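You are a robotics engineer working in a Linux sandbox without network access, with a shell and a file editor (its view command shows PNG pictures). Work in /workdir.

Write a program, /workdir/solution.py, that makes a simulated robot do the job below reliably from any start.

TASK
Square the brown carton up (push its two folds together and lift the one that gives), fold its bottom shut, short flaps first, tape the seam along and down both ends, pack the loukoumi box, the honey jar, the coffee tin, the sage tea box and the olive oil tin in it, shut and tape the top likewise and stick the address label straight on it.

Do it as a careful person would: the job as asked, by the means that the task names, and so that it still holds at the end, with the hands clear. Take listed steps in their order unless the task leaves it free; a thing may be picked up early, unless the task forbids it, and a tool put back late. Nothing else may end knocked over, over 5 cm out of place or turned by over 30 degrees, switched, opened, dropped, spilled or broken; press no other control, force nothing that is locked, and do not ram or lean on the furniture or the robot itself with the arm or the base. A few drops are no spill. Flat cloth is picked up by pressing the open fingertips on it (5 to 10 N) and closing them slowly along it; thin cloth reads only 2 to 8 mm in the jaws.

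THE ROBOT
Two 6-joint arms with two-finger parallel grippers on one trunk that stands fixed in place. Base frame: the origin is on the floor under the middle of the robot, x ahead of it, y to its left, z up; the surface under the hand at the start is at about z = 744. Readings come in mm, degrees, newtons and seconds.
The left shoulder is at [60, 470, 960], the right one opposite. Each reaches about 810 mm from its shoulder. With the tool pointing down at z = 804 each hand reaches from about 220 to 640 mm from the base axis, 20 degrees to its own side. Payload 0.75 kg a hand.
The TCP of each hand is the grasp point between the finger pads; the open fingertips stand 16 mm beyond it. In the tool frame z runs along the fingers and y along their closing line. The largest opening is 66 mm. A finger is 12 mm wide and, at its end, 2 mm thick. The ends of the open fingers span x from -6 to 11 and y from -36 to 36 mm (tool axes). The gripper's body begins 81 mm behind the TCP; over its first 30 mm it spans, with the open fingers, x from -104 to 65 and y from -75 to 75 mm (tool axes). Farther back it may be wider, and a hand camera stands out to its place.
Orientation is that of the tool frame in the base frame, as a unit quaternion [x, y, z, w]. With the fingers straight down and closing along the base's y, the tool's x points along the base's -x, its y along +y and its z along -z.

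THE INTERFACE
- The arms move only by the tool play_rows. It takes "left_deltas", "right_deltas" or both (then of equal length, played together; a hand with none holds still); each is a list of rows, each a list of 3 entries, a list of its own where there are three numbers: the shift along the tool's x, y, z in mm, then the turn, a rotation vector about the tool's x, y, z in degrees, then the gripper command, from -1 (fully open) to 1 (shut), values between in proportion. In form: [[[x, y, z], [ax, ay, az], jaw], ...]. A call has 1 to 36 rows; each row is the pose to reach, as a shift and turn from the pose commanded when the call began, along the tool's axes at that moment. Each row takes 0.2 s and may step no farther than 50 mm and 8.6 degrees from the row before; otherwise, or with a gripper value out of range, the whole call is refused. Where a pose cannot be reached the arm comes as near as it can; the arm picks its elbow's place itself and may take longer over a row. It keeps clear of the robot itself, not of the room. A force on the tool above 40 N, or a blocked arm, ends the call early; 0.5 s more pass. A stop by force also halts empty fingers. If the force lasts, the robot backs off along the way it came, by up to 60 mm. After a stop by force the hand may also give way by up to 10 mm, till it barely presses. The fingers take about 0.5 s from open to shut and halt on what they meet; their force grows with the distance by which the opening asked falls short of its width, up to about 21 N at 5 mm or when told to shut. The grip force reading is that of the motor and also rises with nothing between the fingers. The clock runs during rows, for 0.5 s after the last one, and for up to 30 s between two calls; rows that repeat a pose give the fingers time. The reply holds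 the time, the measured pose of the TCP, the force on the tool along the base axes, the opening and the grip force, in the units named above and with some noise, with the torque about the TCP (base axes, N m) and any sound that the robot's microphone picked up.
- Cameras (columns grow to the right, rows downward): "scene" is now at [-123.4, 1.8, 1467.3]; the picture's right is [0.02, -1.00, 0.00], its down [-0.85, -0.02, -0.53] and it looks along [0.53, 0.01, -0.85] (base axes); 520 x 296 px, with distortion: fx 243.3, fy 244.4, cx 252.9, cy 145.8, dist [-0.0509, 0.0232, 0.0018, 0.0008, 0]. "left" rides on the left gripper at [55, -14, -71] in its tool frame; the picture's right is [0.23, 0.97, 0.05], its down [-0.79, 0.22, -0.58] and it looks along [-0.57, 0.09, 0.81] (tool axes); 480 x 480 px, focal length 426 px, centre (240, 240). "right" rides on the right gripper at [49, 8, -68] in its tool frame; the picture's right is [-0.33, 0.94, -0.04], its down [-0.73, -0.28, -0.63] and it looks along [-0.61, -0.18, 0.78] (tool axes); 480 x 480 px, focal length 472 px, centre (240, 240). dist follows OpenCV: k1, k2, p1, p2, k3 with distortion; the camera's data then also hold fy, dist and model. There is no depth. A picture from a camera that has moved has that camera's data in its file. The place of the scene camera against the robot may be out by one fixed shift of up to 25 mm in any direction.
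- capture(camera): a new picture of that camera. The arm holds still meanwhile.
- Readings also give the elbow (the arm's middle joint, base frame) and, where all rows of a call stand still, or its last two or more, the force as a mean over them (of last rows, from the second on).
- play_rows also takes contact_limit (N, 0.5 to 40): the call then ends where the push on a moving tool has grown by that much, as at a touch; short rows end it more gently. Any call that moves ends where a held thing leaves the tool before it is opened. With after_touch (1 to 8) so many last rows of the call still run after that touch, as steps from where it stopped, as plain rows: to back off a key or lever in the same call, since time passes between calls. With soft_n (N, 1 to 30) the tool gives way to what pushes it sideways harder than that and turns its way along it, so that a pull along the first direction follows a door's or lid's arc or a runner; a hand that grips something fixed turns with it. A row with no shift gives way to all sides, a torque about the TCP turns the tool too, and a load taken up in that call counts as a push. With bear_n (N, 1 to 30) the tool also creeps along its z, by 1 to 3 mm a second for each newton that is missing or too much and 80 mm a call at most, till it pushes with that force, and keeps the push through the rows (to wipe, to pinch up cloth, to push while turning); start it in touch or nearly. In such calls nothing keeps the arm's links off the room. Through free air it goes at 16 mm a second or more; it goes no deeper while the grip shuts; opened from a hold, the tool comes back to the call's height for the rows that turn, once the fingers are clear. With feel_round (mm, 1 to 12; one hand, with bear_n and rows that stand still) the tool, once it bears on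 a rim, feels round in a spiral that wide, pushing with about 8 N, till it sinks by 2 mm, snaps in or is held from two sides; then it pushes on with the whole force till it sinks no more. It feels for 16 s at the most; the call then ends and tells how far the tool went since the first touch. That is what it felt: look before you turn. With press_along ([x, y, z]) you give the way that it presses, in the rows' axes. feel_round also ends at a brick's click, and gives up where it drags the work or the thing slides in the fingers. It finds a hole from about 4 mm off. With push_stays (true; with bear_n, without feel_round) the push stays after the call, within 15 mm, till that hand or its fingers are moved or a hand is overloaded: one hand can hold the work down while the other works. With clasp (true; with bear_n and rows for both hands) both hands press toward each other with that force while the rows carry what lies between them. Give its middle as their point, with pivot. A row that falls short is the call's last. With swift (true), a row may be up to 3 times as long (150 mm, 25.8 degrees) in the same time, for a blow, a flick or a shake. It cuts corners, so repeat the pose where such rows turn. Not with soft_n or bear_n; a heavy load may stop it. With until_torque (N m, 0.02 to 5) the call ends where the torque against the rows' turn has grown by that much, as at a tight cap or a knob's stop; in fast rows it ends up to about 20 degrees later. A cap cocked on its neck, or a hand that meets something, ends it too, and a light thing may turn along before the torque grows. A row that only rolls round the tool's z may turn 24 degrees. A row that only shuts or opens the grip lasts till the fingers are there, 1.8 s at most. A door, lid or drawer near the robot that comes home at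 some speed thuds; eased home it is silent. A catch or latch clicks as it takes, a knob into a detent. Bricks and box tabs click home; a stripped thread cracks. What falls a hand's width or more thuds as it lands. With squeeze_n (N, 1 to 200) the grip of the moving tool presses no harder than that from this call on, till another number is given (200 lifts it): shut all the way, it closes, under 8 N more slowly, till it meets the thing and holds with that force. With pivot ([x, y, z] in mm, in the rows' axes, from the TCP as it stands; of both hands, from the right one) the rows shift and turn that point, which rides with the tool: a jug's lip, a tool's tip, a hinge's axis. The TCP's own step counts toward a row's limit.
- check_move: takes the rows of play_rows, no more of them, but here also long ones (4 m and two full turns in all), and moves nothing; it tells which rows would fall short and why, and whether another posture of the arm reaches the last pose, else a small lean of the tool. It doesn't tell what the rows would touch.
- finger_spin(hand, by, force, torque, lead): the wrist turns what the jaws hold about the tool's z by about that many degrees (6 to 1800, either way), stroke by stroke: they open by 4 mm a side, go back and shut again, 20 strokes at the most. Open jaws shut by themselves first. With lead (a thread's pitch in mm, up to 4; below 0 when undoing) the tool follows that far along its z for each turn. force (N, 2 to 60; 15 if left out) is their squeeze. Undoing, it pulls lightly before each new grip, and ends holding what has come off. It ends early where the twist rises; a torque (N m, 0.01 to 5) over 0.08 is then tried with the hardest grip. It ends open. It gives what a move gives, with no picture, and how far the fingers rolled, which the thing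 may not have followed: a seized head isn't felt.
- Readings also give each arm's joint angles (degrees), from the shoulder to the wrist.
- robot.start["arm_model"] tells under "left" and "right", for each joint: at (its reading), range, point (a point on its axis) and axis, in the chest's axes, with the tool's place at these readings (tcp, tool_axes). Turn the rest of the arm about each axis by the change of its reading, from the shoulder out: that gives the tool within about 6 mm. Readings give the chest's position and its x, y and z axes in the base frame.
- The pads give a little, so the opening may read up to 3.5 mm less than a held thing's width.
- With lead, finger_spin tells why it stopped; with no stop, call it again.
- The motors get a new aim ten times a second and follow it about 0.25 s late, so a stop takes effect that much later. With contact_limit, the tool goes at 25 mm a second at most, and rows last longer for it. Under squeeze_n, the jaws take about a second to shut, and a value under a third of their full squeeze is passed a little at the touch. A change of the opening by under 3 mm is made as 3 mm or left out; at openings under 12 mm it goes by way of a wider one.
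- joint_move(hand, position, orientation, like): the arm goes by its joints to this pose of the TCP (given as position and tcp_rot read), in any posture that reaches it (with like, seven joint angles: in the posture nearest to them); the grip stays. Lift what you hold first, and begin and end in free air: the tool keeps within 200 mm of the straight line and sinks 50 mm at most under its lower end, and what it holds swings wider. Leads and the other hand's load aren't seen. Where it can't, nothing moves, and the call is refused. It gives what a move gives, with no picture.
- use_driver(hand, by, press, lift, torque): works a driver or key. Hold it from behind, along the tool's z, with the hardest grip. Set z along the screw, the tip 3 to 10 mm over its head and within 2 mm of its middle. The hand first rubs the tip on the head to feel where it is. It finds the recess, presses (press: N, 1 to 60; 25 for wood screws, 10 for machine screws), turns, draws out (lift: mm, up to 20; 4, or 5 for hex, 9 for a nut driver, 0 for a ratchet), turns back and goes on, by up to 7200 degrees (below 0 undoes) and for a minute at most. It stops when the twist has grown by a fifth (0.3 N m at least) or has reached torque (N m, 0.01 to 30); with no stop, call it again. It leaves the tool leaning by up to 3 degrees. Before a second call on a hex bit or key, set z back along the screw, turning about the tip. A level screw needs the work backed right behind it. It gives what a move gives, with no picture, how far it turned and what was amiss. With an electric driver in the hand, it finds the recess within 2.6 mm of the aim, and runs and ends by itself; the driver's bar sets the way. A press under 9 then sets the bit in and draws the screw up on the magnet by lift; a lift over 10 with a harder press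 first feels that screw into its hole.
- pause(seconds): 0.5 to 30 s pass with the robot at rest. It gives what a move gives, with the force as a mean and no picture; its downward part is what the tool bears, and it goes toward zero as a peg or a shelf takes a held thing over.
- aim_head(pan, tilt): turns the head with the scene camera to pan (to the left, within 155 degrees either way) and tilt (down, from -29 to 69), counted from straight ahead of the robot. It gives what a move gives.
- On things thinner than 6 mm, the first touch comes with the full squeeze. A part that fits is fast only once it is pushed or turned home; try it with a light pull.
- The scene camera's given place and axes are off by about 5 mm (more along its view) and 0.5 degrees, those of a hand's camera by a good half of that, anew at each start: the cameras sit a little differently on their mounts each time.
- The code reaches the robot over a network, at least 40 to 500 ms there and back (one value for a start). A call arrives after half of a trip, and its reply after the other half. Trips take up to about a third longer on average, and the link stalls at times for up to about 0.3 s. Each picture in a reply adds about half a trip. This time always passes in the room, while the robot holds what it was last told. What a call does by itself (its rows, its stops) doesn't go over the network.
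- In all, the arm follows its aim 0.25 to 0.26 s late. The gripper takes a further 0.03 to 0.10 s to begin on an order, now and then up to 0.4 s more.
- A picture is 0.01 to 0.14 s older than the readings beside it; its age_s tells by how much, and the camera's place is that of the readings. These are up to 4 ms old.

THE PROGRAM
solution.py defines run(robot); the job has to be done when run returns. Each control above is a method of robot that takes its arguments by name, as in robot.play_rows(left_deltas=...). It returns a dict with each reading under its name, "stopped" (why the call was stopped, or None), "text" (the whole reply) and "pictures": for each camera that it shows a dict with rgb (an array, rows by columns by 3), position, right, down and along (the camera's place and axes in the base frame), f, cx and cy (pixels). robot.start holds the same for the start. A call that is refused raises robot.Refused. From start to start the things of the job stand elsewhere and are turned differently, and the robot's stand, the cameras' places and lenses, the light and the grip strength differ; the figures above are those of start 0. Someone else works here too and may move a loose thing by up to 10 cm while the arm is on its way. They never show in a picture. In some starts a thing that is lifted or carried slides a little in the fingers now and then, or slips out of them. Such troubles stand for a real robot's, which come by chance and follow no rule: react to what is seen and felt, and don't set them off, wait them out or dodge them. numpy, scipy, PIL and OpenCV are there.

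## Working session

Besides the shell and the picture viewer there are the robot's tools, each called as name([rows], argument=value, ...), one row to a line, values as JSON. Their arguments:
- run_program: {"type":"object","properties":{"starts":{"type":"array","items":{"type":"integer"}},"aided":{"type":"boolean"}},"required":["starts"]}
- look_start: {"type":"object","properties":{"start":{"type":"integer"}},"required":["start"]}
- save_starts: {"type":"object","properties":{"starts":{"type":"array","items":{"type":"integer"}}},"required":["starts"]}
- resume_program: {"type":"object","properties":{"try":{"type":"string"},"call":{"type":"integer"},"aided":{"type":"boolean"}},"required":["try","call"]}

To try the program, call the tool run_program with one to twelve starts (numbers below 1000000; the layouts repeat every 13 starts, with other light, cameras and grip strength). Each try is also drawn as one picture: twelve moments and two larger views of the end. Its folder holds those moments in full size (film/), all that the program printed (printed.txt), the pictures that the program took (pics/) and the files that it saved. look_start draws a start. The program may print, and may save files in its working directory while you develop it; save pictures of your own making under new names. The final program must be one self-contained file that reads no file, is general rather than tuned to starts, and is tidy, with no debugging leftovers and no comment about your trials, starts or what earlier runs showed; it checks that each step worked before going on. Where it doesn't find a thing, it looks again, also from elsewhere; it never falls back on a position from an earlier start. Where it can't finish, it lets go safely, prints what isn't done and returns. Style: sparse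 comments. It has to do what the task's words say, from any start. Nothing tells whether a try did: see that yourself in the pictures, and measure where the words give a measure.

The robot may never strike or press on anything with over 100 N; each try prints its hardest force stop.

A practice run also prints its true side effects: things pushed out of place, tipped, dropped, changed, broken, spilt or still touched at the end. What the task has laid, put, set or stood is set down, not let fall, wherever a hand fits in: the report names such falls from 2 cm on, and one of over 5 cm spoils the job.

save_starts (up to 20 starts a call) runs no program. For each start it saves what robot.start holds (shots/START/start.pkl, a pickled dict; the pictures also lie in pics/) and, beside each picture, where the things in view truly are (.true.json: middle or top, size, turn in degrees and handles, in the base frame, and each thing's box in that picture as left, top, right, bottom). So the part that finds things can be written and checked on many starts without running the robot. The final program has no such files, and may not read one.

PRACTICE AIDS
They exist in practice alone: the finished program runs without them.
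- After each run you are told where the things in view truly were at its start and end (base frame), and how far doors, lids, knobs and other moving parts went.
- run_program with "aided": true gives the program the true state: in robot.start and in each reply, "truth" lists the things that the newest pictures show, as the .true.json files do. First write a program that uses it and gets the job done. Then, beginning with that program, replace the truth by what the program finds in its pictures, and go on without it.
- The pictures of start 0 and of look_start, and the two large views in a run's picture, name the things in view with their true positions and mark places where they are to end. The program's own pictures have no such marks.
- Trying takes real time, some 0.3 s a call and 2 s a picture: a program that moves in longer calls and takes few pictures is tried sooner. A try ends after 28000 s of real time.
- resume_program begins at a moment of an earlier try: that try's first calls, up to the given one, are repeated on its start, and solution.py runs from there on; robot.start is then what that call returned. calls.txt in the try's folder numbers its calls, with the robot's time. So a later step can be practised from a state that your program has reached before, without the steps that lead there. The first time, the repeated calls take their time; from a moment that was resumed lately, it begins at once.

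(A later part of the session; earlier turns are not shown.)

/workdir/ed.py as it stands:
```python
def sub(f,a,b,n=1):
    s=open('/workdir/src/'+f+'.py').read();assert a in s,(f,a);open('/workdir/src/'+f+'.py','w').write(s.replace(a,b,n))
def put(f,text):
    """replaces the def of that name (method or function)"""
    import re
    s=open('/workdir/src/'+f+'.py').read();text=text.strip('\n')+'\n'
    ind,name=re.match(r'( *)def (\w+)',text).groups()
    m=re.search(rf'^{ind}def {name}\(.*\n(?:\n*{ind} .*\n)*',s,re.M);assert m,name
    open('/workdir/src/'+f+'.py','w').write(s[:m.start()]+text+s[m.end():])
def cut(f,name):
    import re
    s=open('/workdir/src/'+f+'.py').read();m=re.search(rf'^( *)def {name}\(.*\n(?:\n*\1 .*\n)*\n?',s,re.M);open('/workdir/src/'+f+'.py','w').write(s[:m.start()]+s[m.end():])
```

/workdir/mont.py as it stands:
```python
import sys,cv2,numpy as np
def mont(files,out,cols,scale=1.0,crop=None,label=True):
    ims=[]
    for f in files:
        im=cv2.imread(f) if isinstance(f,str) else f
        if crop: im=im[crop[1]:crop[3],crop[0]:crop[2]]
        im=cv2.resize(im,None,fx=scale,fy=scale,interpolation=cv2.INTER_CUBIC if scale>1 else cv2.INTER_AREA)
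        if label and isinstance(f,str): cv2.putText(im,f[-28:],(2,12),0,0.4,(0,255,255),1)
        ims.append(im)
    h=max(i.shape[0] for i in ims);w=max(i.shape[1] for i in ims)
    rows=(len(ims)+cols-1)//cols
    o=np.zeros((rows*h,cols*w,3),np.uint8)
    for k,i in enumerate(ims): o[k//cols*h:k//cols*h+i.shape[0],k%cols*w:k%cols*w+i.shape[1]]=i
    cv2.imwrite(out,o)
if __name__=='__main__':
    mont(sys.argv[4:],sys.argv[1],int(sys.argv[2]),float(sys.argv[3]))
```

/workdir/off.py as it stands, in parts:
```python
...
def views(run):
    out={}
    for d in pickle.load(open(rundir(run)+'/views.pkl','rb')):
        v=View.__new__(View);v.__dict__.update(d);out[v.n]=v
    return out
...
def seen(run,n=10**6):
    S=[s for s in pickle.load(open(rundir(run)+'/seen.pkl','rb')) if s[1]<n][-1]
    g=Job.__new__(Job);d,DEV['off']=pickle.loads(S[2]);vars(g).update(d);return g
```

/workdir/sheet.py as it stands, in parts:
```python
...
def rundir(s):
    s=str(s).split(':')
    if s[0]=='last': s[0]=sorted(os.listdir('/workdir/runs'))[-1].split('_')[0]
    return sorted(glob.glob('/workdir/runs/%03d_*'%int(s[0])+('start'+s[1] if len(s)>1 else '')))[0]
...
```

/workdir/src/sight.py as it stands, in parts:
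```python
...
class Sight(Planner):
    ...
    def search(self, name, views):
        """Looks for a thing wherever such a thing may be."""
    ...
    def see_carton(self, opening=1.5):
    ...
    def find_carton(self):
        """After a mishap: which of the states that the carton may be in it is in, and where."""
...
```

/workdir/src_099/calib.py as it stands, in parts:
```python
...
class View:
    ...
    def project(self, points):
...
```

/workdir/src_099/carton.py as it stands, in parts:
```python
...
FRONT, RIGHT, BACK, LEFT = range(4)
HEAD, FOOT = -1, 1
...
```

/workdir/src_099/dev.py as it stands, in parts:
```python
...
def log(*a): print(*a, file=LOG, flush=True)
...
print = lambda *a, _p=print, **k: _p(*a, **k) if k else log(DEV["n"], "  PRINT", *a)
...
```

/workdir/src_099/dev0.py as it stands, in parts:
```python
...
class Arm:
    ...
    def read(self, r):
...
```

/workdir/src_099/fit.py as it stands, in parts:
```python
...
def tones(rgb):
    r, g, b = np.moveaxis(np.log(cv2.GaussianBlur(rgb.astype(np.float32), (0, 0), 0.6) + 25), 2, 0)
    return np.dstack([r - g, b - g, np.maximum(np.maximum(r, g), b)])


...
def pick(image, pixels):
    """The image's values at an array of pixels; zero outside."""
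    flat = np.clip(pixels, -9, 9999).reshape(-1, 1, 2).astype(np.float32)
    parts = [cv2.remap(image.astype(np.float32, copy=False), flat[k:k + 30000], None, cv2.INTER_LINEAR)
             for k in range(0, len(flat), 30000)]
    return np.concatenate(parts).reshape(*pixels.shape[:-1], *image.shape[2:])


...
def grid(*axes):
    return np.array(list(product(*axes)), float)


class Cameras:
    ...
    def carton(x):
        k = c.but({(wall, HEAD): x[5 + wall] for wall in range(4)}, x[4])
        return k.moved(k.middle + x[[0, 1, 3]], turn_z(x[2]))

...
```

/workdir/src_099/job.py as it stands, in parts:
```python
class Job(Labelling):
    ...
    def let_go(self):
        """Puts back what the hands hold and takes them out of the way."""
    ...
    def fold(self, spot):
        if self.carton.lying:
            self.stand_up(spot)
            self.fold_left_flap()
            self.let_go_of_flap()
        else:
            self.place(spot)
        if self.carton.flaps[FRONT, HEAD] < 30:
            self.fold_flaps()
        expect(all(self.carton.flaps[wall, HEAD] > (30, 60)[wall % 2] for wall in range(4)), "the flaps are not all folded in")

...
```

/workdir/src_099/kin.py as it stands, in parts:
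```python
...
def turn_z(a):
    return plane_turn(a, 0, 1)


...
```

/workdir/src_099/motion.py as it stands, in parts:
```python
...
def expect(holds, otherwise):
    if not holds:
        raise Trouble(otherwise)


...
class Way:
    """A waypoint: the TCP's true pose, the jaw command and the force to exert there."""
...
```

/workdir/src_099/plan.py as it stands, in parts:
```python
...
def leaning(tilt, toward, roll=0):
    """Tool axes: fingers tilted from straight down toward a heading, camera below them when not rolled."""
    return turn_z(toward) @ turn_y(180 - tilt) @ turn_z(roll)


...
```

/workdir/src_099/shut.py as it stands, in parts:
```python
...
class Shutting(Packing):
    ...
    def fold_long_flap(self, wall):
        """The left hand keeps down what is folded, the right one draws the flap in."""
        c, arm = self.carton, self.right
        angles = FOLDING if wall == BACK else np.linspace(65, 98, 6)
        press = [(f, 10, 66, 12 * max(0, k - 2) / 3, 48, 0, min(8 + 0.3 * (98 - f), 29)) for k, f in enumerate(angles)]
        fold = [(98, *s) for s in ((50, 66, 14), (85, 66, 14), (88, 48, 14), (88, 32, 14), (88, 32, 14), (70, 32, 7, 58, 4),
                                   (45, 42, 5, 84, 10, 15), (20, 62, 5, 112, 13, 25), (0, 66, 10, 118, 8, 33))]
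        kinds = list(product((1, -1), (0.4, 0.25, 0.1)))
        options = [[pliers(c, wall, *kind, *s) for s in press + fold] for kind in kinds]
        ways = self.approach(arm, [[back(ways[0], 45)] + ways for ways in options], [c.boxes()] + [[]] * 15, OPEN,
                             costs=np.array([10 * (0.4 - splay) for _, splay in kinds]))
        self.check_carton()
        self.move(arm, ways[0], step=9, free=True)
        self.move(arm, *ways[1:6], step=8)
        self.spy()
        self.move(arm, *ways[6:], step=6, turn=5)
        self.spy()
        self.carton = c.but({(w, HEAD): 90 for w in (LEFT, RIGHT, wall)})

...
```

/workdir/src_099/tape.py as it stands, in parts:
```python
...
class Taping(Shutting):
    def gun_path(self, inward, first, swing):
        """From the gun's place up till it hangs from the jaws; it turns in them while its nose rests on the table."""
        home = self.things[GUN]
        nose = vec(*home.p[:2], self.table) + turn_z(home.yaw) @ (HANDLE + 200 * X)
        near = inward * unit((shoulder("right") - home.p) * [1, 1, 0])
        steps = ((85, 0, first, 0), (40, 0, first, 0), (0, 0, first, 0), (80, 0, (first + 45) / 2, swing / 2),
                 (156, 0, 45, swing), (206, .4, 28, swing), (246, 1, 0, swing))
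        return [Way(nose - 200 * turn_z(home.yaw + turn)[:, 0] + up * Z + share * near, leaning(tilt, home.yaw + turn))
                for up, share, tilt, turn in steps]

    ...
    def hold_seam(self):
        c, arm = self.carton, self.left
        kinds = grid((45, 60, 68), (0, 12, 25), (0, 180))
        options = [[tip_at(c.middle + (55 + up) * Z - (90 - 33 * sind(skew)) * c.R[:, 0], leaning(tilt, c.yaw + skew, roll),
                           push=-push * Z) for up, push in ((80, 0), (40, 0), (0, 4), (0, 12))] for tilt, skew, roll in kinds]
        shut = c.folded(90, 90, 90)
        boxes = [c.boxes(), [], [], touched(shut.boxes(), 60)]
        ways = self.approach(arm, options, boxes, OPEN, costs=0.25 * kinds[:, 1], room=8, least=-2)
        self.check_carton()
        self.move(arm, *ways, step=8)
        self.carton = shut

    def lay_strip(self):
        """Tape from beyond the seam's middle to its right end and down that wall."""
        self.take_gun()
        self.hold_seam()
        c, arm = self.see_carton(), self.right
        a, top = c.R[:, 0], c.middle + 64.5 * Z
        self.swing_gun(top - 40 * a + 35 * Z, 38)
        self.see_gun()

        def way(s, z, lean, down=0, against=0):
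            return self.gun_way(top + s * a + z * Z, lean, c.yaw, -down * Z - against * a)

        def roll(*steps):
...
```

```bash
cd /workdir && grep -B3 "TROUBLE fold_flaps" runs/09[0-9]_*/log.txt | tr -s ' ' | sed 's/runs.//; s/.log.txt//; s/(the readings.*//' | grep -v TROUBLE | cut -c1-190; grep -h -B1 "spy.*tips" runs/099_*/log.txt | tr -s ' ' | grep -A1 " r p .*w 6[56]" | grep spy | sed 's/.*H\[/H[/' | head -40
```

```text
090_start2-445 r p [ 391. -250. 881.] e [-1.6 -0.9 -0.8] [-0.5 0.3 0.5] q [ 18. 9. 136. 92. 37. 46.] F [-5. -3. 4.] w 65.8
090_start2-446 !! stopped in row 7 (right hand): the force on the tool passed its limit at 40 N 
090_start2-446 r p [ 405. -242. 890.] e [11.9 8.5 33.9] [-0.4 -4.4 0.3] q [ 15. 14. 136. 106. 48. 30.] F [-1. -1. 1.] w 65.8
--
097_start13-563 !! stopped in row 20 (right hand): the force on the tool passed its limit at 40 N 
097_start13-563 r p [ 515. -281. 888.] e [10.2 -0.7 32.5] [ 0. -1.1 -1.9] q [ 2. 42. 80. 59. 84. 49.] F [ 1. -1. 2.] w 66.0
097_start13-563 l p [421. -67. 837.] e [21.3 17.9 4.5] [ 0.7 -0.1 1.2] q [50. 48. 66. 31. 39. 42.] F [-3. 4. 2.] w 66.0
--
097_start13-591 !! stopped in row 20 (right hand): the force on the tool passed its limit at 40 N 
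097_start13-591 r p [ 512. -278. 888.] e [ 8.7 1.4 33.1] [-0.3 -2.1 -1.3] q [ 3. 42. 80. 59. 84. 48.] F [ 2. -2. 3.] w 66.0
097_start13-591 l p [407. -72. 838.] e [11.2 13.5 4.7] [0.8 0.2 0.2] q [51. 48. 67. 31. 38. 43.] F [-3. 4. 1.] w 66.0
--
097_start13-619 !! stopped in row 20 (right hand): the force on the tool passed its limit at 40 N 
097_start13-619 r p [ 515. -278. 889.] e [ 8.1 8.6 33.7] [ 0.5 -1.9 -1. ] q [ 3. 42. 79. 59. 85. 49.] F [-1. -0. 3.] w 66.0
097_start13-619 l p [428. -70. 829.] e [14.5 13.6 3.1] [-0.3 -1.5 -0.7] q [43. 56. 59. 61. 52. -2.] F [-6. 6. 3.] w 66.0
--
097_start13-647 !! stopped in row 20 (right hand): the force on the tool passed its limit at 40 N 
097_start13-647 r p [ 513. -279. 888.] e [ 9.3 0.7 33. ] [-0.1 -2.8 -1.2] q [ 3. 41. 80. 59. 84. 48.] F [ 2. -1. 4.] w 66.0
097_start13-647 l p [408. -73. 837.] e [11.3 11.6 4.2] [ 0.5 -0. 0.3] q [51. 48. 67. 31. 37. 43.] F [-3. 3. 2.] w 66.0
--
097_start20-443 !! stopped in row 20 (right hand): the force on the tool passed its limit at 42 N 
097_start20-443 r p [ 469. -253. 884.] e [12.2 0.5 33.6] [-0.7 -0.8 -2.3] q [ 6. 35. 93. 61. 81. 52.] F [ 3. -0. 2.] w 65.8
097_start20-443 l p [391. -40. 833.] e [19.6 18. 3.8] [ 0. -0.7 0.4] q [47. 50. 63. 42. 55. 6.] F [-3. 4. 2.] w 66.0
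--
097_start20-470 !! stopped in row 20 (right hand): the force on the tool passed its limit at 44 N 
097_start20-470 r p [ 462. -253. 885.] e [ 8.4 2.1 33.9] [-1.8 -0.8 -1.9] q [ 6. 34. 96. 61. 79. 52.] F [2. 0. 1.] w 65.8
097_start20-470 l p [385. -42. 833.] e [14.2 15.5 4. ] [ 0.2 -0.1 -0.2] q [48. 50. 63. 42. 56. 5.] F [1. 1. 3.] w 66.0
--
097_start20-497 !! stopped in row 20 (right hand): the force on the tool passed its limit at 42 N 
097_start20-497 r p [ 466. -252. 885.] e [10.7 3.7 34.6] [-0.8 -1.7 -1.6] q [ 6. 35. 94. 61. 80. 51.] F [3. 0. 0.] w 65.8
097_start20-497 l p [383. -44. 833.] e [13.4 15.4 4. ] [ 0.1 -0.6 -0.3] q [48. 50. 64. 42. 55. 6.] F [1. 2. 2.] w 66.0
--
097_start20-524 !! stopped in row 20 (right hand): the force on the tool passed its limit at 42 N 
097_start20-524 r p [ 465. -253. 885.] e [10.2 2.6 34.1] [-1.3 -1.1 -1.7] q [ 6. 35. 95. 61. 80. 51.] F [ 0. -1. 1.] w 65.8
097_start20-524 l p [382. -45. 833.] e [12. 14.6 4.1] [ 0.4 -0.1 -0.7] q [48. 50. 62. 41. 56. 6.] F [-0. 1. 3.] w 66.0
--
099_start32- spy 494 (393 -178 785) y-94 t0 o90 H[-1 99 90 90] tips -82 -52 36 | 75 -46 -67 F 3 0 18 | -2 -3 19
099_start32-495 !! stopped in row 20 (right hand): the force on the tool passed its limit at 40 N 
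099_start32-495 r p [ 359. -262. 862.] e [-28.6 -5.6 1. ] [ 19.7 63.1 -16.7] q [ 6. 30. 120. 65. 81. 120.] F [-1. -2. 4.] w 31.9
```

```bash
cd /workdir && ./st 099 | head -60; Q=1 ./lr 099:27 566 600 150 | grep -v pic
```

```text
099:27 G 16 r r r | 110 -0 -6 l38 r r | 88 131 -3 | 136 -84 1 l82 s | 68 67 74 73 31
099:27 G 2 r r r | 109 -0 -4 l39 r r | 88 126 -6 | 135 -85 1 l82 s | 44 43 73 34 31
099:27 G -11 r r r | 103 1 -3 l39 r r r r | 88 134 -5 | 137 -86 -2 l82 s | 38 38 36 37 28
099:27
099:27 G -19 r r | 88 1 -11 l42 r r | 88 104 -7 | 87 1 -13 l100 s | 34 32 35 32 0
099:27 G 7 r r r r | 104 -0 -5 l39 r r r r | 88 131 -8 | 137 -83 -0 l81 s | 33 30 35 31 31
099:29 G 6 r r r | 107 0 5 l37 r r r | 88 133 -2 | 134 -63 11 l88 s | 42 44 26 64 31
099:29 G -2 r r r | 108 1 5 l38 r r r | 88 128 -4 | 133 -68 7 l87 s | 40 40 62 60 31
099:29 G 0 r r r | 108 1 -2 l37 r r r | 88 138 -3 | 136 -60 1 l87 s | 32 40 32 37 25
099:29 G 1 r r r | 114 1 2 l36 r r r | 88 138 0 | 136 -62 2 l87 s | 29 38 34 36 26
099:32 G -1 r r r | 107 1 3 l38 r r r | 88 134 -2 | 136 -83 3 l82 s | 50 53 37 39 31
099:32 G 7 r r r | 108 0 4 l37 r r | 88 135 0 | 136 -81 4 l82 s | 52 55 36 55 35
099:32 G -4
099:34 G -4 r r r | 109 1 -4 l38 r r r | 88 127 -3 | 135 -81 -3 l82 s | 63 65 29 33 35
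099:34 G -6 r r r | 111 0 -3 l37 r r | 88 134 -2 | 136 -64 -4 l87 s | 54 52 71 67 29
099:34 G -8 r r r | 112 0 -1 l37 r r r r | 88 134 -3 | 137 -67 -5 l85 s | 36 34 29 36 34
099:34 G -11 r r r | 109 0 -4 l38 r r r r | 88 133 -6 | 136 -70 -1 l85 s | 66 67 71 68 34
566 r p [420 -578 923] e [1.8 -1.1 0.6] q [-33 24 95 32 91 -9] F [-7 6 -0] w 65.9
 chose r 0 of 1 score -0.4 gap 168.8 tilt 0 toward -180 [-2 -17 112 0 85 -2]
568 r p [330 -479 1039] e [-0.3 0.9 -1.5] q [-1 -17 111 -3 85 0] F [8 0 3] w 65.9
 T 568 red tape gun 490 -535 760 0.36/96 0.82/88 None
 chose r 12 of 75 score -5.6 gap 42.6 tilt 0 toward -31 [-5 -2 103 0 79 26]
569 r p [401 -503 846] e [-1.7 -1.3 0.4] q [-4 11 119 -4 49 28] F [1 -0 4] w 65.9
572 r p [404 -502 800] e [1.4 -0.6 -0.2] q [-4 18 121 -4 41 28] F [2 0 4] w 65.9
573 r p [400 -500 760] e [-3.1 1.5 -0.7] q [-4 24 122 -4 34 29] F [-0 1 4] w 65.9
574 r p [402 -500 759] e [-1.2 1.2 -1 ] q [-4 24 122 -4 34 29] F [5 -1 3] w 21.8
575 r p [401 -502 913] e [-2.3 -0.7 -3.4] q [12 -9 143 -78 30 107] F [9 1 -6] w 21.8
576 r p [403 -500 1006] e [0.3 1.8 -0.1] q [-4 -2 102 -3 79 28] F [-10 1 -7] w 23.2
 G 578 -5 -36 246 0.41/185 0.26/111 true -11 -33 257
 chose l 0 of 18 score -1.4 gap 32.1 tilt 45 toward -94 [45 40 83 57 39 -89]
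579 l p [394 -19 932] e [-1.9 -0.3 1.6] q [46 32 79 45 45 -79] F [-9 8 -0] w 65.5
 dbg still 92 311 -1 0 0
581 l p [395 -18 853] e [-1.3 -0.1 3 ] q [46 39 83 55 39 -92] F [1 2 19] w 65.9
 C 583 (388 -120 784) y-94 t0 o93 H[90 90 90 90] 0.92/307 err (-2 2 0) y-0.6 o1 H[0 0 0 0]
584 r p [385 -204 1099] e [1.1 -0.6 0.1] q [25 -2 92 32 73 25] F [-7 -3 -7] w 22.7
 G 586 -19 -36 247 0.41/199 0.23/100 true -25 -35 254
587 r p [379 -201 1073] e [0.8 2.9 3.1] q [25 -1 98 34 70 21] F [2 -0 4] w 22.5
588 r p [379 -203 1065] e [1 0.4 -0.5] q [25 -1 98 33 70 20] F [1 -1 7] w 22.3
589 r p [379 -203 1065] e [0.9 0.2 -0.2] q [25 -1 98 33 70 20] F [2 -1 7] w 22.3
590 r p [379 -206 1062] e [1.2 -1 -2.6] q [25 -1 99 34 70 20] F [8 3 6] w 22.4
591 !! rip
591 r p [374 -238 1061] e [-1.3 2.1 -2.6] q [21 -4 102 33 73 16] F [9 4 3] w 22.5
592 !! rip, rip, rip
592 r p [365 -352 1062] e [-1.2 2 -2.7] q [2 -9 106 32 85 1] F [6 2 2] w 23.0
 spy 593 (390 -121 783) y-94 t0 o92 H[90 90 90 90] roller s 88 z 1 o -11 lean 42 F 3 -1 18 | 6 2 2
594 !! rip
594 r p [358 -488 920] e [1.2 2.8 4.1] q [-35 27 117 52 100 -59] F [-6 5 3] w 21.8
595 r p [358 -504 872] e [2.3 -0.4 5.6] q [-37 41 113 52 104 -67] F [-5 3 4] w 22.1
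596 r p [358 -491 872] e [2.3 8.1 5.3] q [-35 41 113 52 103 -67] F [4 -3 -3] w 22.3
597 r p [358 -484 870] e [1.7 8.7 5.3] q [-34 41 114 53 103 -67] F [2 -3 2] w 22.3
598 r p [358 -479 857] e [1.1 8.3 3.9] q [-34 43 114 53 101 -69] F [1 -2 3] w 23.0
599 r p [357 -472 849] e [-0.1 9.3 7 ] q [-33 45 114 54 101 -70] F [0 -2 7] w 23.2
600 !! rip
600 r p [356 -465 840] e [-1.1 10.3 7.5] q [-32 46 114 54 100 -72] F [-1 0 8] w 24.1
 dbg 88 104 -7
```

```bash
cd /workdir && cat > gs <<'E'
#!/usr/bin/env python3
import sys,re,glob
for f in sorted(sum((glob.glob(f'/workdir/runs/{a}_*/log.txt') for a in sys.argv[1:]),[])):
    for part in re.split(r'== \d+ lay_strip',open(f).read())[1:]:
        part=re.sub(' +',' ',part.split('\n==')[0])
        m=re.search(r'chose r (\d+) of 75',part);G=re.findall(r' G \d+ (\S+) (\S+) (\S+) .*true (.*)',part)
        if not m: continue
        k=int(m[1]);w=re.findall(r' r p .* w (\S+)',part);e=re.findall(r' r p .*? e \[(.*?)\]',part)
        print(f[14:-8].replace('_start',':'),(45,35,25,12,0)[k//3%5],'e',e[3:4],'G',' / '.join(g[0]+'~'+g[3] for g in G),'w',*w[5:7],*w[12:13],'|',' | '.join(' '.join(x) for x in re.findall(r'roller s (\S+) z (\S+) o (\S+) lean (\S+)',part)))
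E
chmod +x gs; ./gs 097 098 099
```

```text
097:13 45 e [' 2.7 -2. 0.8'] G 9~11 -37 233 / 16~11 -34 234 w 21.7 21.7 21.7 | 114 1 3 37 | 133 -65 2 87
097:13 45 e [' 2.5 -2.4 1.3'] G 7~7 -37 235 / 6~7 -33 236 w 21.7 21.7 21.7 | 115 1 -5 36 | 133 -68 -3 87
097:20 12 e [' 0.1 -0.6 0.5'] G 0~-1 -37 245 / -3~-1 -36 245 w 21.8 21.8 21.9 | 132 -8 2 34 | 134 -66 -1 87
097:20 12 e [' 1.9 0.4 -0.1'] G 7~8 -36 242 / 1~5 -36 241 w 21.8 21.8 21.8 | 116 1 -1 37 | 132 -66 1 88
097:22 45 e [' 0.3 -2. -0.8'] G 7~9 -37 242 / 9~6 -39 237 w 21.8 21.8 21.8 | 117 1 3 37 | 136 -66 1 87
097:22 45 e [' 1.5 -2.6 0.7'] G 6~9 -38 240 / 6~6 -38 235 w 21.8 21.8 22.1 | 115 -0 -3 37 | 137 -73 -1 84
097:23 0 e ['-0.7 -1.6 -2.3'] G 2~0 -33 246 / -7~0 -33 246 w 21.6 21.6 21.6 | 112 1 -9 37 | 135 -61 -7 87
097:23 0 e ['-0.2 -0.8 -1.8'] G 2~-5 -33 246 / -6~-6 -34 247 w 21.6 21.6 21.6 | 115 0 -3 36 | 134 -62 -5 88
097:23 0 e ['-0.4 -0.3 -1.2'] G -5~-11 -34 249 / -14~-10 -34 250 w 21.6 21.6 21.6 | 112 1 -8 37 | 136 -59 -5 87
098:27 35 e ['4. 1. 0.7'] G 11~7 -36 238 / 23~6 -37 236 w 21.8 21.7 23.0 | 102 1 14 40 | 137 -82 16 82
098:27 0 e ['-1.3 0.8 0. '] G 8~-5 -35 250 / 6~-4 -37 246 w 21.8 21.8 23.1 | 104 1 9 39 | 136 -87 5 82
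098:27 0 e ['-0.6 0.2 -0.1'] G 0~-8 -35 250 / 4~-8 -38 248 w 21.8 21.8 23.1 | 107 2 14 39 | 136 -85 6 82
098:31 12 e [' 0.9 -1.2 0.2'] G 5~4 -35 239 / 8~6 -33 243 w 21.6 21.6 21.6 | 113 1 0 37 | 134 -64 -2 87
098:31 45 e [' 1.1 -1.6 0.9'] G 8~9 -35 233 / 19~10 -34 237 w 21.6 21.6 21.8 | 112 1 7 36 | 136 -65 1 86
098:31 12 e ['-0.4 -0.6 -1.1'] G 5~5 -35 241 / 6~5 -34 244 w 21.6 21.6 22.1 | 112 1 -1 37 | 137 -71 -2 84
098:31 45 e [' 4.2 -1.8 2. '] G 11~8 -35 233 / 14~11 -34 237 w 21.6 21.6 22.1 | 111 1 -4 37 | 137 -71 1 84
098:34 0 e [' 0.6 -0.1 -0.6'] G -8~-8 -34 245 / -8~-9 -34 248 w 21.6 21.6 21.6 | 110 1 -1 38 | 136 -63 -3 87
098:34 0 e ['-0.4 -0.9 -0.4'] G -5~-7 -34 245 / -3~-8 -34 248 w 21.6 21.6 21.6 | 108 1 1 38 | 133 -68 -3 87
098:37 12 e [' 0.3 -0.2 -0.4'] G 18~6 -33 247 / 11~4 -37 246 w 21.7 21.7 22.9 | 111 0 4 37 | 136 -82 3 82
098:37 12 e [' 0. -0.2 -1. '] G 12~8 -34 244 / 12~7 -36 244 w 21.7 21.7 22.9 | 105 1 -4 39 | 136 -85 7 82
099:27 35 e ['2.5 0. 0.7'] G 13~15 -36 237 / 16~15 -37 234 w 21.8 21.7 22.1 | 110 -0 -6 38 | 136 -84 1 82
099:27 0 e ['-1.2 0.7 -0.9'] G 5~3 -35 248 / 2~2 -37 245 w 21.8 21.8 22.3 | 109 -0 -4 39 | 135 -85 1 82
099:27 0 e ['-1.1 0.2 -0.1'] G -8~-12 -36 250 / -11~-13 -37 247 w 21.8 21.7 22.3 | 103 1 -3 39 | 137 -86 -2 82
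099:27 0 e [] G  w | 
099:27 12 e [' 0. -0.2 0.5'] G 6~8 -36 243 / 7~10 -38 241 w 21.7 21.7 22.3 | 104 -0 -5 39 | 137 -83 -0 81
099:29 45 e [' 0.1 -0.6 -1.3'] G 4~-2 -35 236 / 6~-2 -33 239 w 21.8 21.8 21.8 | 107 0 5 37 | 134 -63 11 88
099:29 45 e [' 0.4 -2.5 0.4'] G 0~-8 -34 237 / -2~-9 -34 240 w 21.8 21.8 21.8 | 108 1 5 38 | 133 -68 7 87
099:29 45 e [' 1.7 -3.9 1.7'] G 5~-2 -35 235 / 0~-3 -35 238 w 21.8 21.8 21.8 | 108 1 -2 37 | 136 -60 1 87
099:29 45 e [' 0.1 -0.8 -0.6'] G 0~-6 -34 237 / 1~-6 -34 240 w 21.8 21.8 21.8 | 114 1 2 36 | 136 -62 2 87
099:32 0 e ['-0.4 0.7 -0.5'] G 3~-5 -37 247 / -1~-4 -37 244 w 21.7 21.7 21.7 | 107 1 3 38 | 136 -83 3 82
099:32 35 e [' 1.4 -2.6 0.8'] G 2~-3 -37 241 / 7~1 -36 239 w 21.7 21.7 21.7 | 108 0 4 37 | 136 -81 4 82
099:32 0 e ['-2.1 0.9 -0.4'] G -4~-16 -37 251 / -4~-19 -45 242 w 21.7 47.6 | 
099:34 0 e ['-0.2 0.7 -1.4'] G -2~-5 -35 246 / -4~-3 -34 248 w 21.6 21.6 21.6 | 109 1 -4 38 | 135 -81 -3 82
099:34 0 e ['-1.3 0.1 -1.3'] G -6~-7 -35 248 / -6~-7 -34 250 w 21.6 21.6 21.6 | 111 0 -3 37 | 136 -64 -4 87
099:34 0 e ['-0.4 -0.7 -0.6'] G -5~-7 -35 249 / -8~-7 -34 250 w 21.6 21.6 21.6 | 112 0 -1 37 | 137 -67 -5 85
099:34 0 e ['-0.8 -0.7 -1.3'] G -10~-11 -34 250 / -11~-11 -34 252 w 21.6 21.6 21.9 | 109 0 -4 38 | 136 -70 -1 85
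```

```bash
cd /workdir && for r in runs/097_start23 runs/098_start31 runs/099_*; do echo $r; grep " T .*tape gun" $r/log.txt | awk '{printf "%s:(%s %s) e(%s %s) ", $2,$6,$7,$(NF-4),$(NF-3)} END{print ""}'; done; cat src/label.py
```

```text
runs/097_start23
168:(575 -521) e(575 -521) 207:(575 -521) e(-1 0) 255:(575 -521) e(-1 0) 293:(575 -521) e(-2 1) 541:(576 -523) e(-523 773) 578:(576 -523) e(-3 1) 629:(576 -523) e(-3 1) 667:(576 -523) e(-7 1) 
runs/098_start31
146:(530 -577) e(530 -577) 183:(530 -577) e(-1 4) 218:(530 -577) e(-1 4) 254:(530 -577) e(-2 3) 450:(530 -577) e(-2 3) 486:(530 -577) e(-5 3) 521:(530 -577) e(-5 3) 557:(530 -577) e(-1 1) 
runs/099_start27
147:(482 -535) e(482 -535) 188:(482 -535) e(-2 -4) 224:(482 -535) e(-2 -4) 266:(482 -535) e(-3 -1) 462:(482 -535) e(-3 -1) 503:(482 -535) e(-8 -1) 545:(482 -535) e(-8 -1) 568:(490 -535) e(-535 760) 617:(521 -544) e(-544 760) 633:(521 -544) e(0 -1) 682:(522 -538) e(-538 760) 
runs/099_start29
257:(421 -565) e(421 -565) 299:(421 -565) e(0 1) 335:(421 -565) e(421 -565) 376:(421 -565) e(-2 5) 604:(421 -565) e(-2 5) 645:(421 -565) e(-1 1) 687:(421 -565) e(-1 1) 728:(421 -565) e(-2 3) 
runs/099_start32
169:(418 -582) e(418 -582) 210:(418 -582) e(-2 2) 245:(418 -582) e(-2 2) 286:(418 -582) e(-3 -1) 514:(418 -582) e(-3 -1) 
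runs/099_start34
167:(355 -632) e(355 -632) 208:(355 -632) e(-1 1) 244:(355 -632) e(-1 1) 285:(355 -632) e(-3 2) 479:(355 -632) e(-3 2) 520:(355 -632) e(-4 3) 562:(355 -632) e(-4 3) 603:(355 -632) e(-5 4) 


# ---------------------------------------------------------------- the label

def pinch(at, along, dip, skew, flip):
    """The fingertips at this place on a label that runs on along a level direction, sloping down by dip."""
    return tip_at(at, rot(np.cross(Z, along), dip) @ turn_z(skew) @ frame(along, y=flip * Z))


def label_model(at, yaw, slope, loose):
    """at is the place at which the fingertips hold it."""
    def shape(x):
        R = turn_z(x[2]) @ turn_y(x[3])
        return [corners(vec(*x[:2], at[2]) + 40 * R[:, 0], R, (114, 76, 0.2))]

    return Model(shape, [*at[:2], yaw, slope], [8, 8, 10, loose], "white", "glare")


class Labelling(Taping):
    def label_place(self, side):
        return self.carton.middle + 36 * side * self.carton.R[:, 2] + 52.5 * Z

    def plan_laying(self, hold, mate=None):
        """The label's far end comes down first; also gives the side of the seam."""
        a, kinds = self.carton.R[:, 0], list(product((1, -1), (16, 22, 30)))
        options = [[pinch(self.label_place(side) + (57 - 96 * cosd(slope)) * a + (96 * sind(slope) + up) * Z, a, dip, *hold)
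                    for slope, up in ((dip + 15, 50), (dip + 15, 18), (dip + 15, 0), (22, 0), (13, 0), (6, 0))]
                   for side, dip in kinds]
        ways, q = self.choose(self.left, options, touched(self.carton.boxes(), 30), 0,
                              np.array([0.2 * dip for _, dip in kinds]), mate=mate)
        return ways, q, kinds[options.index(ways)][0]

    def take_label(self):
        arm, c, label = self.left, self.carton, self.see_thing(LABEL)
        u = turn_z(wrap(label.yaw + 90, 180))[:, 0]
        at, kinds, costs = label.p - 40 * u, [], []
        for hold in product(range(-45, 31, 15), (1, -1)):
            with suppress(Trouble):
                self.plan_laying(hold, mate=False)
                kinds += [(dip, *hold) for dip in (12, 22, 32)]
                costs += [0.05 * (dip + abs(hold[0])) - self.rating[0] for dip in (12, 22, 32)]
        options = [[pinch(at + s * u + z * Z, u, dip + more, *hold) for s, z, more in
                    ((-50, 50 * sind(dip), 0), (-25, 25 * sind(dip), 0), (0, 0, 0), (4, 25, 8), (25, 65, 15), (45, 130, 15))]
                   for dip, *hold in kinds]
        lying = self.room.pop(label.name)
        ways, q = self.choose(arm, options, c.boxes(), 30, np.array(costs), room=8, least=0)
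        self.travel(arm, q[0], c.boxes() + lying, jaw_for(30))
        self.check_thing(LABEL)
        self.move(arm, ways[1], step=10, free=True)
        self.move(arm, ways[2], step=8)
        self.jaws(arm, SHUT, 8)
        self.move(arm, *ways[3:], step=5)
        self.label = kinds[options.index(ways)][1:]

    def see_label(self, at, slope, loose):
        """By how much the label lies off this place, and off the carton's length."""
        model = label_model(at, self.carton.yaw, slope, loose)
        fit([model], [self.look(), self.look(self.right)], (24, 18, 12, 8, 5, 4))
        self.debug("label", 100 * model.match, model.tries, model.x - model.mean)  # DEV
        if model.match < 0.25:
            self.label = None
            raise Trouble("the label is not where it should be")
        return vec(*model.x[:2], at[2]) - at, model.x[2] - self.carton.yaw

    def watch_label(self, side):
        at = self.label_place(side)
        self.face(self.right, at + 130 * self.carton.R[:, 0] + 240 * Z, at, self.carton.boxes())

    def bring_label(self):
        """Holds the label over its place; gives the path that lays it down straight, and the side of the seam."""
        arm, c = self.left, self.see_carton()
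        ways, q, side = self.plan_laying(self.label)
        axes = pinch(c.p, X, 0, *self.label).R.T
        arm.held = [(*(TIP * Z + axes @ vec(s, n, -s / 4)), 18) for s, n in product((20, 50, 80), (-22, 22))]
        self.travel(arm, q[0], c.boxes(), pace=0.6)
        self.watch_label(side)
        self.check_carton()
        self.move(arm, ways[1], step=8, free=True)
        arm.held = []
        off, askew = self.see_label(arm.tip, 35, 10)
        return [tip_at(w.p + TIP * w.R[:, 2] - off, turn_z(-askew) @ w.R) for w in ways[1:]], side

    def lay_label(self):
        if not self.label:
            self.take_label()
        ways, side = self.bring_label()
        left, right, c, a = self.left, self.right, self.carton, self.carton.R[:, 0]
        self.move(left, *ways, step=4)

        def presses(R, *places):
            return [tip_at(self.label_place(side) + s * a + up * Z, R, push=-push * Z)
                    for s in places for up, push in ((14, 0), (0, 0), (0, 8), (0, 8), (0, 8), (0, 0), (14, 0))]

        leans = [leaning(tilt, c.yaw + 180, roll) for tilt, roll in product((0, 15, 30), (0, 180))]
        options = [[back(presses(R, 42)[0], 0, 50)] + presses(R, 42, 18) for R in leans]
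        ways = self.approach(right, options, touched(c.boxes(), 30), jaw_for(40), room=8)
        self.move(right, *ways[:-2], step=7)
        self.label = None
        self.move(left, *[back(left.aim, 0, 7, jaw_for(16))] * 4, back(left.aim, 60, 0), back(left.aim, 90, 70), step=7)
        self.move(right, *ways[-2:], *presses(ways[0].R, -2, -20, -36, -50, 52), step=7)
        self.move(right, back(right.aim, 0, 70))
        return side

    def check_label(self, side):
        self.watch_label(side)
        off, askew = self.see_label(self.label_place(side) - 40 * self.carton.R[:, 0], 0, 0.1)
        expect(norm(off) < 25 and abs(askew) < 8, "the label is not straight")
```

```bash
cd /workdir && cat > t.py <<'E'
from ed import *
sub('tape','Way(nose - 200 * turn_z(home.yaw + turn)[:, 0] + up * Z + share * near, leaning(tilt, home.yaw + turn))\n                for up, share, tilt, turn in steps]',
 'Way(nose - (181 + first / 4) * turn_z(home.yaw + turn)[:, 0] + (up + 4 - first / 11) * Z + share * near,\n                    leaning(tilt, home.yaw + turn)) for up, share, tilt, turn in steps]')
sub('tape','''        self.carton = shut
''','''        self.carton = shut
        c = self.see_carton()
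        expect(abs((arm.tip - c.middle) @ c.across) < 20, "the left hand does not hold both flaps down")
''')
sub('tape','c, arm = self.see_carton(), self.right','c, arm = self.carton, self.right')
sub('job','if self.carton.flaps[FRONT, HEAD] < 30:','if self.carton.flaps[FRONT, HEAD] < 42:')
put('job','''
    def attempt(self, step, *args, tries=6):
        for left in range(tries - 1, -1, -1):
            try:
                if left < tries - 1:
                    self.let_go()
                    self.find_carton()
                return step(*args)
            except Trouble as why:
                if not left:
                    raise
                print(f"Once more, as {why}.")
''')
sub('job','''    with suppress(Trouble):
        job.let_go()''','''    for _ in range(3):
        with suppress(Trouble):
            return job.let_go()''')
E
python3 t.py; grep -E "conf|== [0-9]+ (pack|bring)" runs/099_*/log.txt runs/098_start31/log.txt runs/097_start23/log.txt | sed 's/runs.//; s/.log.txt//' | tr -s ' ' | awk '/==/{n=$4} /conf/{print $1,n,$3,$4,$5,$6,$7,$8,$9,$10,$11}' | sort -k2,2 -s
```

```text
097_start23: 1007s 406 -1 0 0 0.89/67 true 0 0 0
097_start23:419 1007s confirm the coffee tin is no longer there 
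097_start23: 1007s 419 False 0.24/31 true 1 -1 0  
099_start32: 1034s 401 0 0 0 0.97/89 true 0 -1 0
099_start32: 1034s 420 0 -4 0 0.97/98 true 0 -2 1
099_start34: 1038s 373 0 1 0 0.56/108 true 0 0 0
099_start34: 1038s 386 1 -1 0 0.64/73 true 1 0 0
099_start29: 1079s 409 0 0 0 0.97/116 true 0 0 0
099_start29:422 1079s confirm the loukoumi box has moved   
099_start29: 1079s 422 False 0.01/90 true 6 77 0  
097_start23: 1091s 448 0 -1 0 0.96/74 true 0 0 -1
097_start23: 1091s 461 1 -2 0 0.92/50 true 1 -1 -1
099_start34: 1099s 400 0 0 0 0.97/116 true 0 0 0
099_start34: 1099s 413 1 -4 0 0.95/83 true 1 -2 0
099_start32: 1107s 434 -1 -1 0 0.97/84 true 0 0 1
099_start32: 1107s 447 2 3 0 0.97/92 true 4 3 1
097_start23: 1144s 474 -2 0 0 0.95/53 true 0 0 0
097_start23: 1144s 487 1 0 0 0.94/44 true 1 1 0
099_start29: 1217s 485 1 -1 0 0.26/111 true 0 1 4
099_start29: 1217s 498 -1 -2 0 0.19/81 true -1 -1 4
099_start29: 1268s 511 3 1 0 0.94/66 true 0 0 -1
099_start29: 1268s 523 -2 0 0 0.96/94 true -3 1 -1
099_start29: 1315s 537 0 0 0 0.97/111 true 0 0 -1
099_start29: 1315s 550 3 -2 0 0.88/87 true 2 -1 -1
098_start31: 735s 288 -2 -1 0 0.96/117 true 1 0 -1
098_start31: 735s 301 2 2 0 0.97/115 true 3 3 -1
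098_start31: 815s 328 1 -2 0 0.23/112 true 0 0 -1
098_start31: 815s 341 2 2 0 0.49/96 true 0 1 -1
099_start27: 827s 313 -1 0 0 0.94/105 true 0 0 -1
099_start27: 827s 326 1 -2 0 0.66/85 true 1 -1 -1
097_start23: 837s 325 0 0 0 0.97/91 true 0 -1 0
097_start23: 837s 338 -2 -3 0 0.96/76 true -2 -2 0
099_start32: 870s 318 -1 0 0 0.97/111 true 0 0 1
099_start32: 870s 331 0 -4 0 0.92/108 true 2 0 1
098_start31: 873s 355 -1 0 0 0.96/126 true 0 1 0
098_start31: 873s 369 2 1 0 0.87/98 true 1 0 0
099_start27: 878s 340 -1 -1 0 0.27/109 true 1 0 5
099_start27: 878s 353 0 -1 0 0.38/81 true 1 -1 5
099_start34: 924s 318 -1 0 0 0.98/134 true 1 0 0
099_start34: 924s 331 -1 2 0 0.97/97 true 1 3 0
099_start27: 934s 367 0 -1 0 0.97/111 true 0 0 -1
099_start27: 934s 380 0 -1 0 0.66/91 true 1 -2 -1
098_start31: 935s 383 0 -1 0 0.93/104 true 0 0 0
098_start31: 935s 396 2 0 0 0.97/91 true 0 -1 0
099_start32: 975s 373 -1 0 0 0.56/87 true 0 0 0
099_start32: 975s 387 3 -1 0 0.33/92 true 1 0 0
099_start34: 981s 345 0 0 0 0.91/108 true 0 1 0
099_start34: 981s 359 2 -1 0 0.36/71 true 2 -2 0
099_start27: 990s 395 0 1 0 0.85/99 true 0 0 -1
099_start27: 990s 408 -2 1 0 0.96/78 true 1 -1 -1
097_start23: coffee 435 1 -1 0 0.37/40 true 0 -1 0
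099_start29: honey 471 0 1 0 0.74/78 true 0 1 -1
099_start32: honey 359 -3 -4 0 0.85/95 true 0 0 0
098_start31: honey 314 1 0 0 0.87/91 true 0 0 -1
097_start23: honey 369 0 -2 0 0.93/37 true 0 0 0
097_start23: honey 393 1 -2 0 0.92/34 true 1 -2 0
099_start27: loukoumi 299 -2 -1 0 0.96/105 true 0 0 -1
099_start29: loukoumi 444 4 1 0 0.96/97 true -1 0 0
099_start34: olive 426 0 -1 0 0.77/80 true 0 0 0
```

```bash
cd /workdir && cat off.py; cat > t2.py <<'E'
from off import *
ims=[]
for run,ns in (('099:29',(485,498)),('098:31',(328,341)),('099:27',(340,353)),('099:32',(373,387)),('099:34',(373,386)),('097:23',(419,435))):
    V=views(run);S=pickle.load(open(rundir(run)+'/seen.pkl','rb'))
    for n in ns:
        s=[s for s in S if s[1]<n][-1];d,o=pickle.loads(s[2]);arm,th=pickle.loads(s[3])[:2];v=V[n]
        t=tones(v.rgb)-d['blue'][v.hand];top=th.p+th.size[2]/2*Z
        u=v.project(top+grid(range(-15,16,5),range(-15,16,5),[0]));x=pick(t,u)
        np.set_printoptions(precision=2,suppress=True);print(run,n,th.name,th.size,np.median(x,0),x.std(0),np.median(pick(v.rgb,u),0))
        ims.append(cv2.getRectSubPix(v.rgb[:,:,::-1].copy(),(300,300),tuple(u.mean(0))))
mont(ims,'v/a.png',6,0.8)
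E
python3 t2.py
```

```text
import pickle,sys,os,glob
from sheet import rundir
from mont import mont
for f in ('kin','calib','motion','plan','carton','fit','sight','square','turn','pack','shut','tape','label','job'): exec(open(f'/workdir/src/{f}.py').read())
np.set_printoptions(precision=1,suppress=True,linewidth=190)
def views(run):
    out={}
    for d in pickle.load(open(rundir(run)+'/views.pkl','rb')):
        v=View.__new__(View);v.__dict__.update(d);out[v.n]=v
    return out
def ortho(v,o,e1,e2,r1,r2,s=3,grid=20):
    A,B=np.meshgrid(np.arange(r1[0],r1[1],1/s),np.arange(r2[1],r2[0],-1/s))
    u=v.project(o+A.reshape(-1,1)*e1+B.reshape(-1,1)*e2).astype(np.float32).reshape(*A.shape,2)
    im=cv2.remap(v.rgb[:,:,::-1],u,None,cv2.INTER_CUBIC);im=(255*(im/255.)**.7).astype(np.uint8);g=im.copy()
    for k in range(-1000,1000,grid):
        x=int((k-r1[0])*s);y=int((r2[1]-k)*s)
        cv2.line(g,(x,0),(x,9999),(0,255,0),1);cv2.line(g,(0,y),(9999,y),(0,255,0),1)
    im=cv2.addWeighted(im,.75,g,.25,0)
    for k in range(-1000,1000,grid):
        cv2.putText(im,str(k),(int((k-r1[0])*s),10),0,.35,(0,255,255));cv2.putText(im,str(k),(0,int((r2[1]-k)*s)),0,.35,(0,255,255))
    return im
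import json
def shot(st):
    S=pickle.load(open(f'/workdir/shots/{st}/start.pkl','rb'));TR={}
    for f in glob.glob(f'/workdir/shots/{st}/pics/*.true.json'):
        d=json.load(open(f))
        for t in (d if isinstance(d,list) else d['things']): TR[t['name']]=t
    return S,TR
def cal(s):
    d=pickle.load(open(f'/workdir/cal/{s}.pkl','rb'));V=[]
    for k in d['V']:
        v=View.__new__(View);v.__dict__.update(k);v.told=(v.p,v.R);v.maps={};V.append(v)
    d['V']=V;return d
def crop(v,m,size=240,reach=4,paint=False,pad=1.25):
    P=m.points(m.x);W,n=outline(v,m.shape(m.x))
    if len(n)<8: return None
    u=W@v.project(P);c=(u.min(0)+u.max(0))/2;w=np.ptp(u,axis=0).max()*pad+10;k=size/w
    A=np.array([[k,0,size/2-k*c[0]],[0,k,size/2-k*c[1]]])
    src=(255*(v.rgb[:,:,::-1]/255.)**.75).astype(np.uint8) if not paint else np.dstack([(painted(v,m.paints)*255).astype(np.uint8)]*3)
    src=src.copy();src[~v.free]=src[~v.free]//2+np.uint8([60,0,60])
    im=cv2.warpAffine(src,A,(size,size),flags=cv2.INTER_CUBIC)
    for p in u: cv2.circle(im,tuple((p*k+A[:,2]).round().astype(int)),1,(0,255,0),-1)
    for p in edges(v,m,reach)[2]: cv2.circle(im,tuple((p*k+A[:,2]).round().astype(int)),0,(0,0,255),-1)
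    cv2.putText(im,str(getattr(v,'n',''))+(v.hand or 's')[0],(2,12),0,.45,(0,255,255));return im
class NoRobot:
    class Refused(Exception): pass
    def __init__(s,st): s.start=shot(st)[0]
def stock(s,cls=None):
    d=cal(s);V=d['V'];g=(cls or Sight)(NoRobot(s));g.table=744.;g.cameras=Cameras(d['trims'],d['cov']);return (g,V,d['TR'],*g.take_stock(V))
def job(s):
    g=Job.__new__(Job);vars(g).update(pickle.load(open(f'/workdir/cal/g{s}.pkl','rb')));return g
WHY=[]
def why(g=None):
    """explain failures of choose"""
    old=Planner.choose
    def new(s,arm,options,boxes=(),width=None,*a,**k):
        try: return old(s,arm,options,boxes,width,*a,**k)
        except Trouble as e:
            if not options: raise
            p,R=np.array([[w.p for w in o] for o in options]),np.array([[w.R for w in o] for o in options]);q=postures(arm.name,p-arm.trim[6:9],R);q=q.reshape(-1,*q.shape[2:])
            m=margin(q-arm.trim[:6]).min(-1);ok=(m>2.5)&(np.abs(q[...,4]).min(-1)>8)&(np.abs(np.diff(q,axis=1)).max((1,2),initial=0)<75)
            if not ok.any(): qq=q[m.argmax()];mm=np.minimum(qq-LIMITS[:,0],LIMITS[:,1]-qq);WHY.append((arm.name[0],'lim',round(m.max()),*map(int,np.unravel_index(mm.argmin(),mm.shape))));raise
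            best=None
            for qq in q[ok][:60]:
                worst=[]
                for i,x in enumerate(qq):
                    c,r,l=arm_balls(arm,x,arm.width if width is None else width)
                    bs=boxes[i] if len(boxes) and isinstance(boxes[0],list) else boxes
                    for n,b in [('platform',PLATFORM)]+[(n,b) for n,v in s.room.items() for b in v]+list(enumerate(bs)):
                        d=np.where(l>b.touch,distance(c,[b])-r,999);worst.append((round(d.min()),i,str(n),int(d.argmin())))
                    d=np.where(l>30,c[:,2]-r-s.table,999);worst.append((round(d.min()),i,'table',int(d.argmin())))
                best=max(best or min(worst),min(worst))
            WHY.append((arm.name[0],best[2][:4],best[0],best[1],best[3]));raise
    Planner.choose=new
DEV={}
_d=open('/workdir/src/dev.py').read()
exec(_d[_d.index('def ff('):_d.index('_call, _look')]+_d[_d.index('NAMES ='):_d.index('_fit = fit')])

def tr(f):
    WHY.clear()
    try: f();return 'ok'
    except Trouble as e: return ' / '.join(ff2(max([w for w in WHY if w[0]==h],key=lambda w:w[2])) for h in 'lr' if any(w[0]==h for w in WHY)) or str(e)
def ff2(w): return ' '.join(map(str,w))
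def state(d,n=None):
    d=f'/tmp/dry{d}' if isinstance(d,int) else rundir(d);S=pickle.load(open(d+'/states.pkl','rb'));g=Job.__new__(Job);v,DEV['off']=pickle.loads(S[max(S) if n is None else n]);vars(g).update(v);return g
def seen(run,n=10**6):
    S=[s for s in pickle.load(open(rundir(run)+'/seen.pkl','rb')) if s[1]<n][-1]
    g=Job.__new__(Job);d,DEV['off']=pickle.loads(S[2]);vars(g).update(d);return g
099:29 485 coffee tin [55.82 55.82 63.97] [ 0.17 -0.08  0.29] [0.01 0.01 0.19] [198.81 202.5  184.87]
099:29 498 coffee tin [55.82 55.82 63.97] [ 0.13 -0.03  0.23] [0.01 0.02 0.15] [165.   169.59 168.05]
098:31 328 coffee tin [56.96 56.96 75.43] [ 0.16 -0.18  0.23] [0.01 0.02 0.11] [155.77 139.82 130.41]
098:31 341 coffee tin [56.96 56.96 75.43] [ 0.09 -0.02  0.36] [0.01 0.02 0.14] [160.86 156.88 159.88]
099:27 340 coffee tin [51.07 51.07 55.26] [ 0.12 -0.21  0.13] [0.01 0.02 0.08] [149.24 143.   130.4 ]
099:27 353 coffee tin [51.07 51.07 55.26] [ 0.08 -0.12  0.39] [0.06 0.09 0.38] [184.18 192.97 197.58]
099:32 373 coffee tin [51.67 51.67 68.96] [ 0.09 -0.11  0.31] [0.01 0.02 0.08] [202.38 201.29 185.34]
099:32 387 coffee tin [51.67 51.67 68.96] [ 0.11 -0.08  0.3 ] [0.02 0.03 0.13] [186.62 178.35 164.55]
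099:34 373 coffee tin [53.2  53.2  71.01] [ 0.13 -0.09  0.38] [0.01 0.01 0.09] [201.84 196.88 193.33]
099:34 386 coffee tin [53.2  53.2  71.01] [ 0.11 -0.03  0.35] [0.01 0.02 0.13] [182.78 176.78 178.75]
097:23 419 coffee tin [55.74 55.74 74.22] [0. 0. 0.] [0.04 0.02 0.06] [0. 0. 0.]
097:23 435 coffee tin [55.74 55.74 74.22] [0. 0. 0.] [0.05 0.03 0.16] [0. 0. 0.]
```

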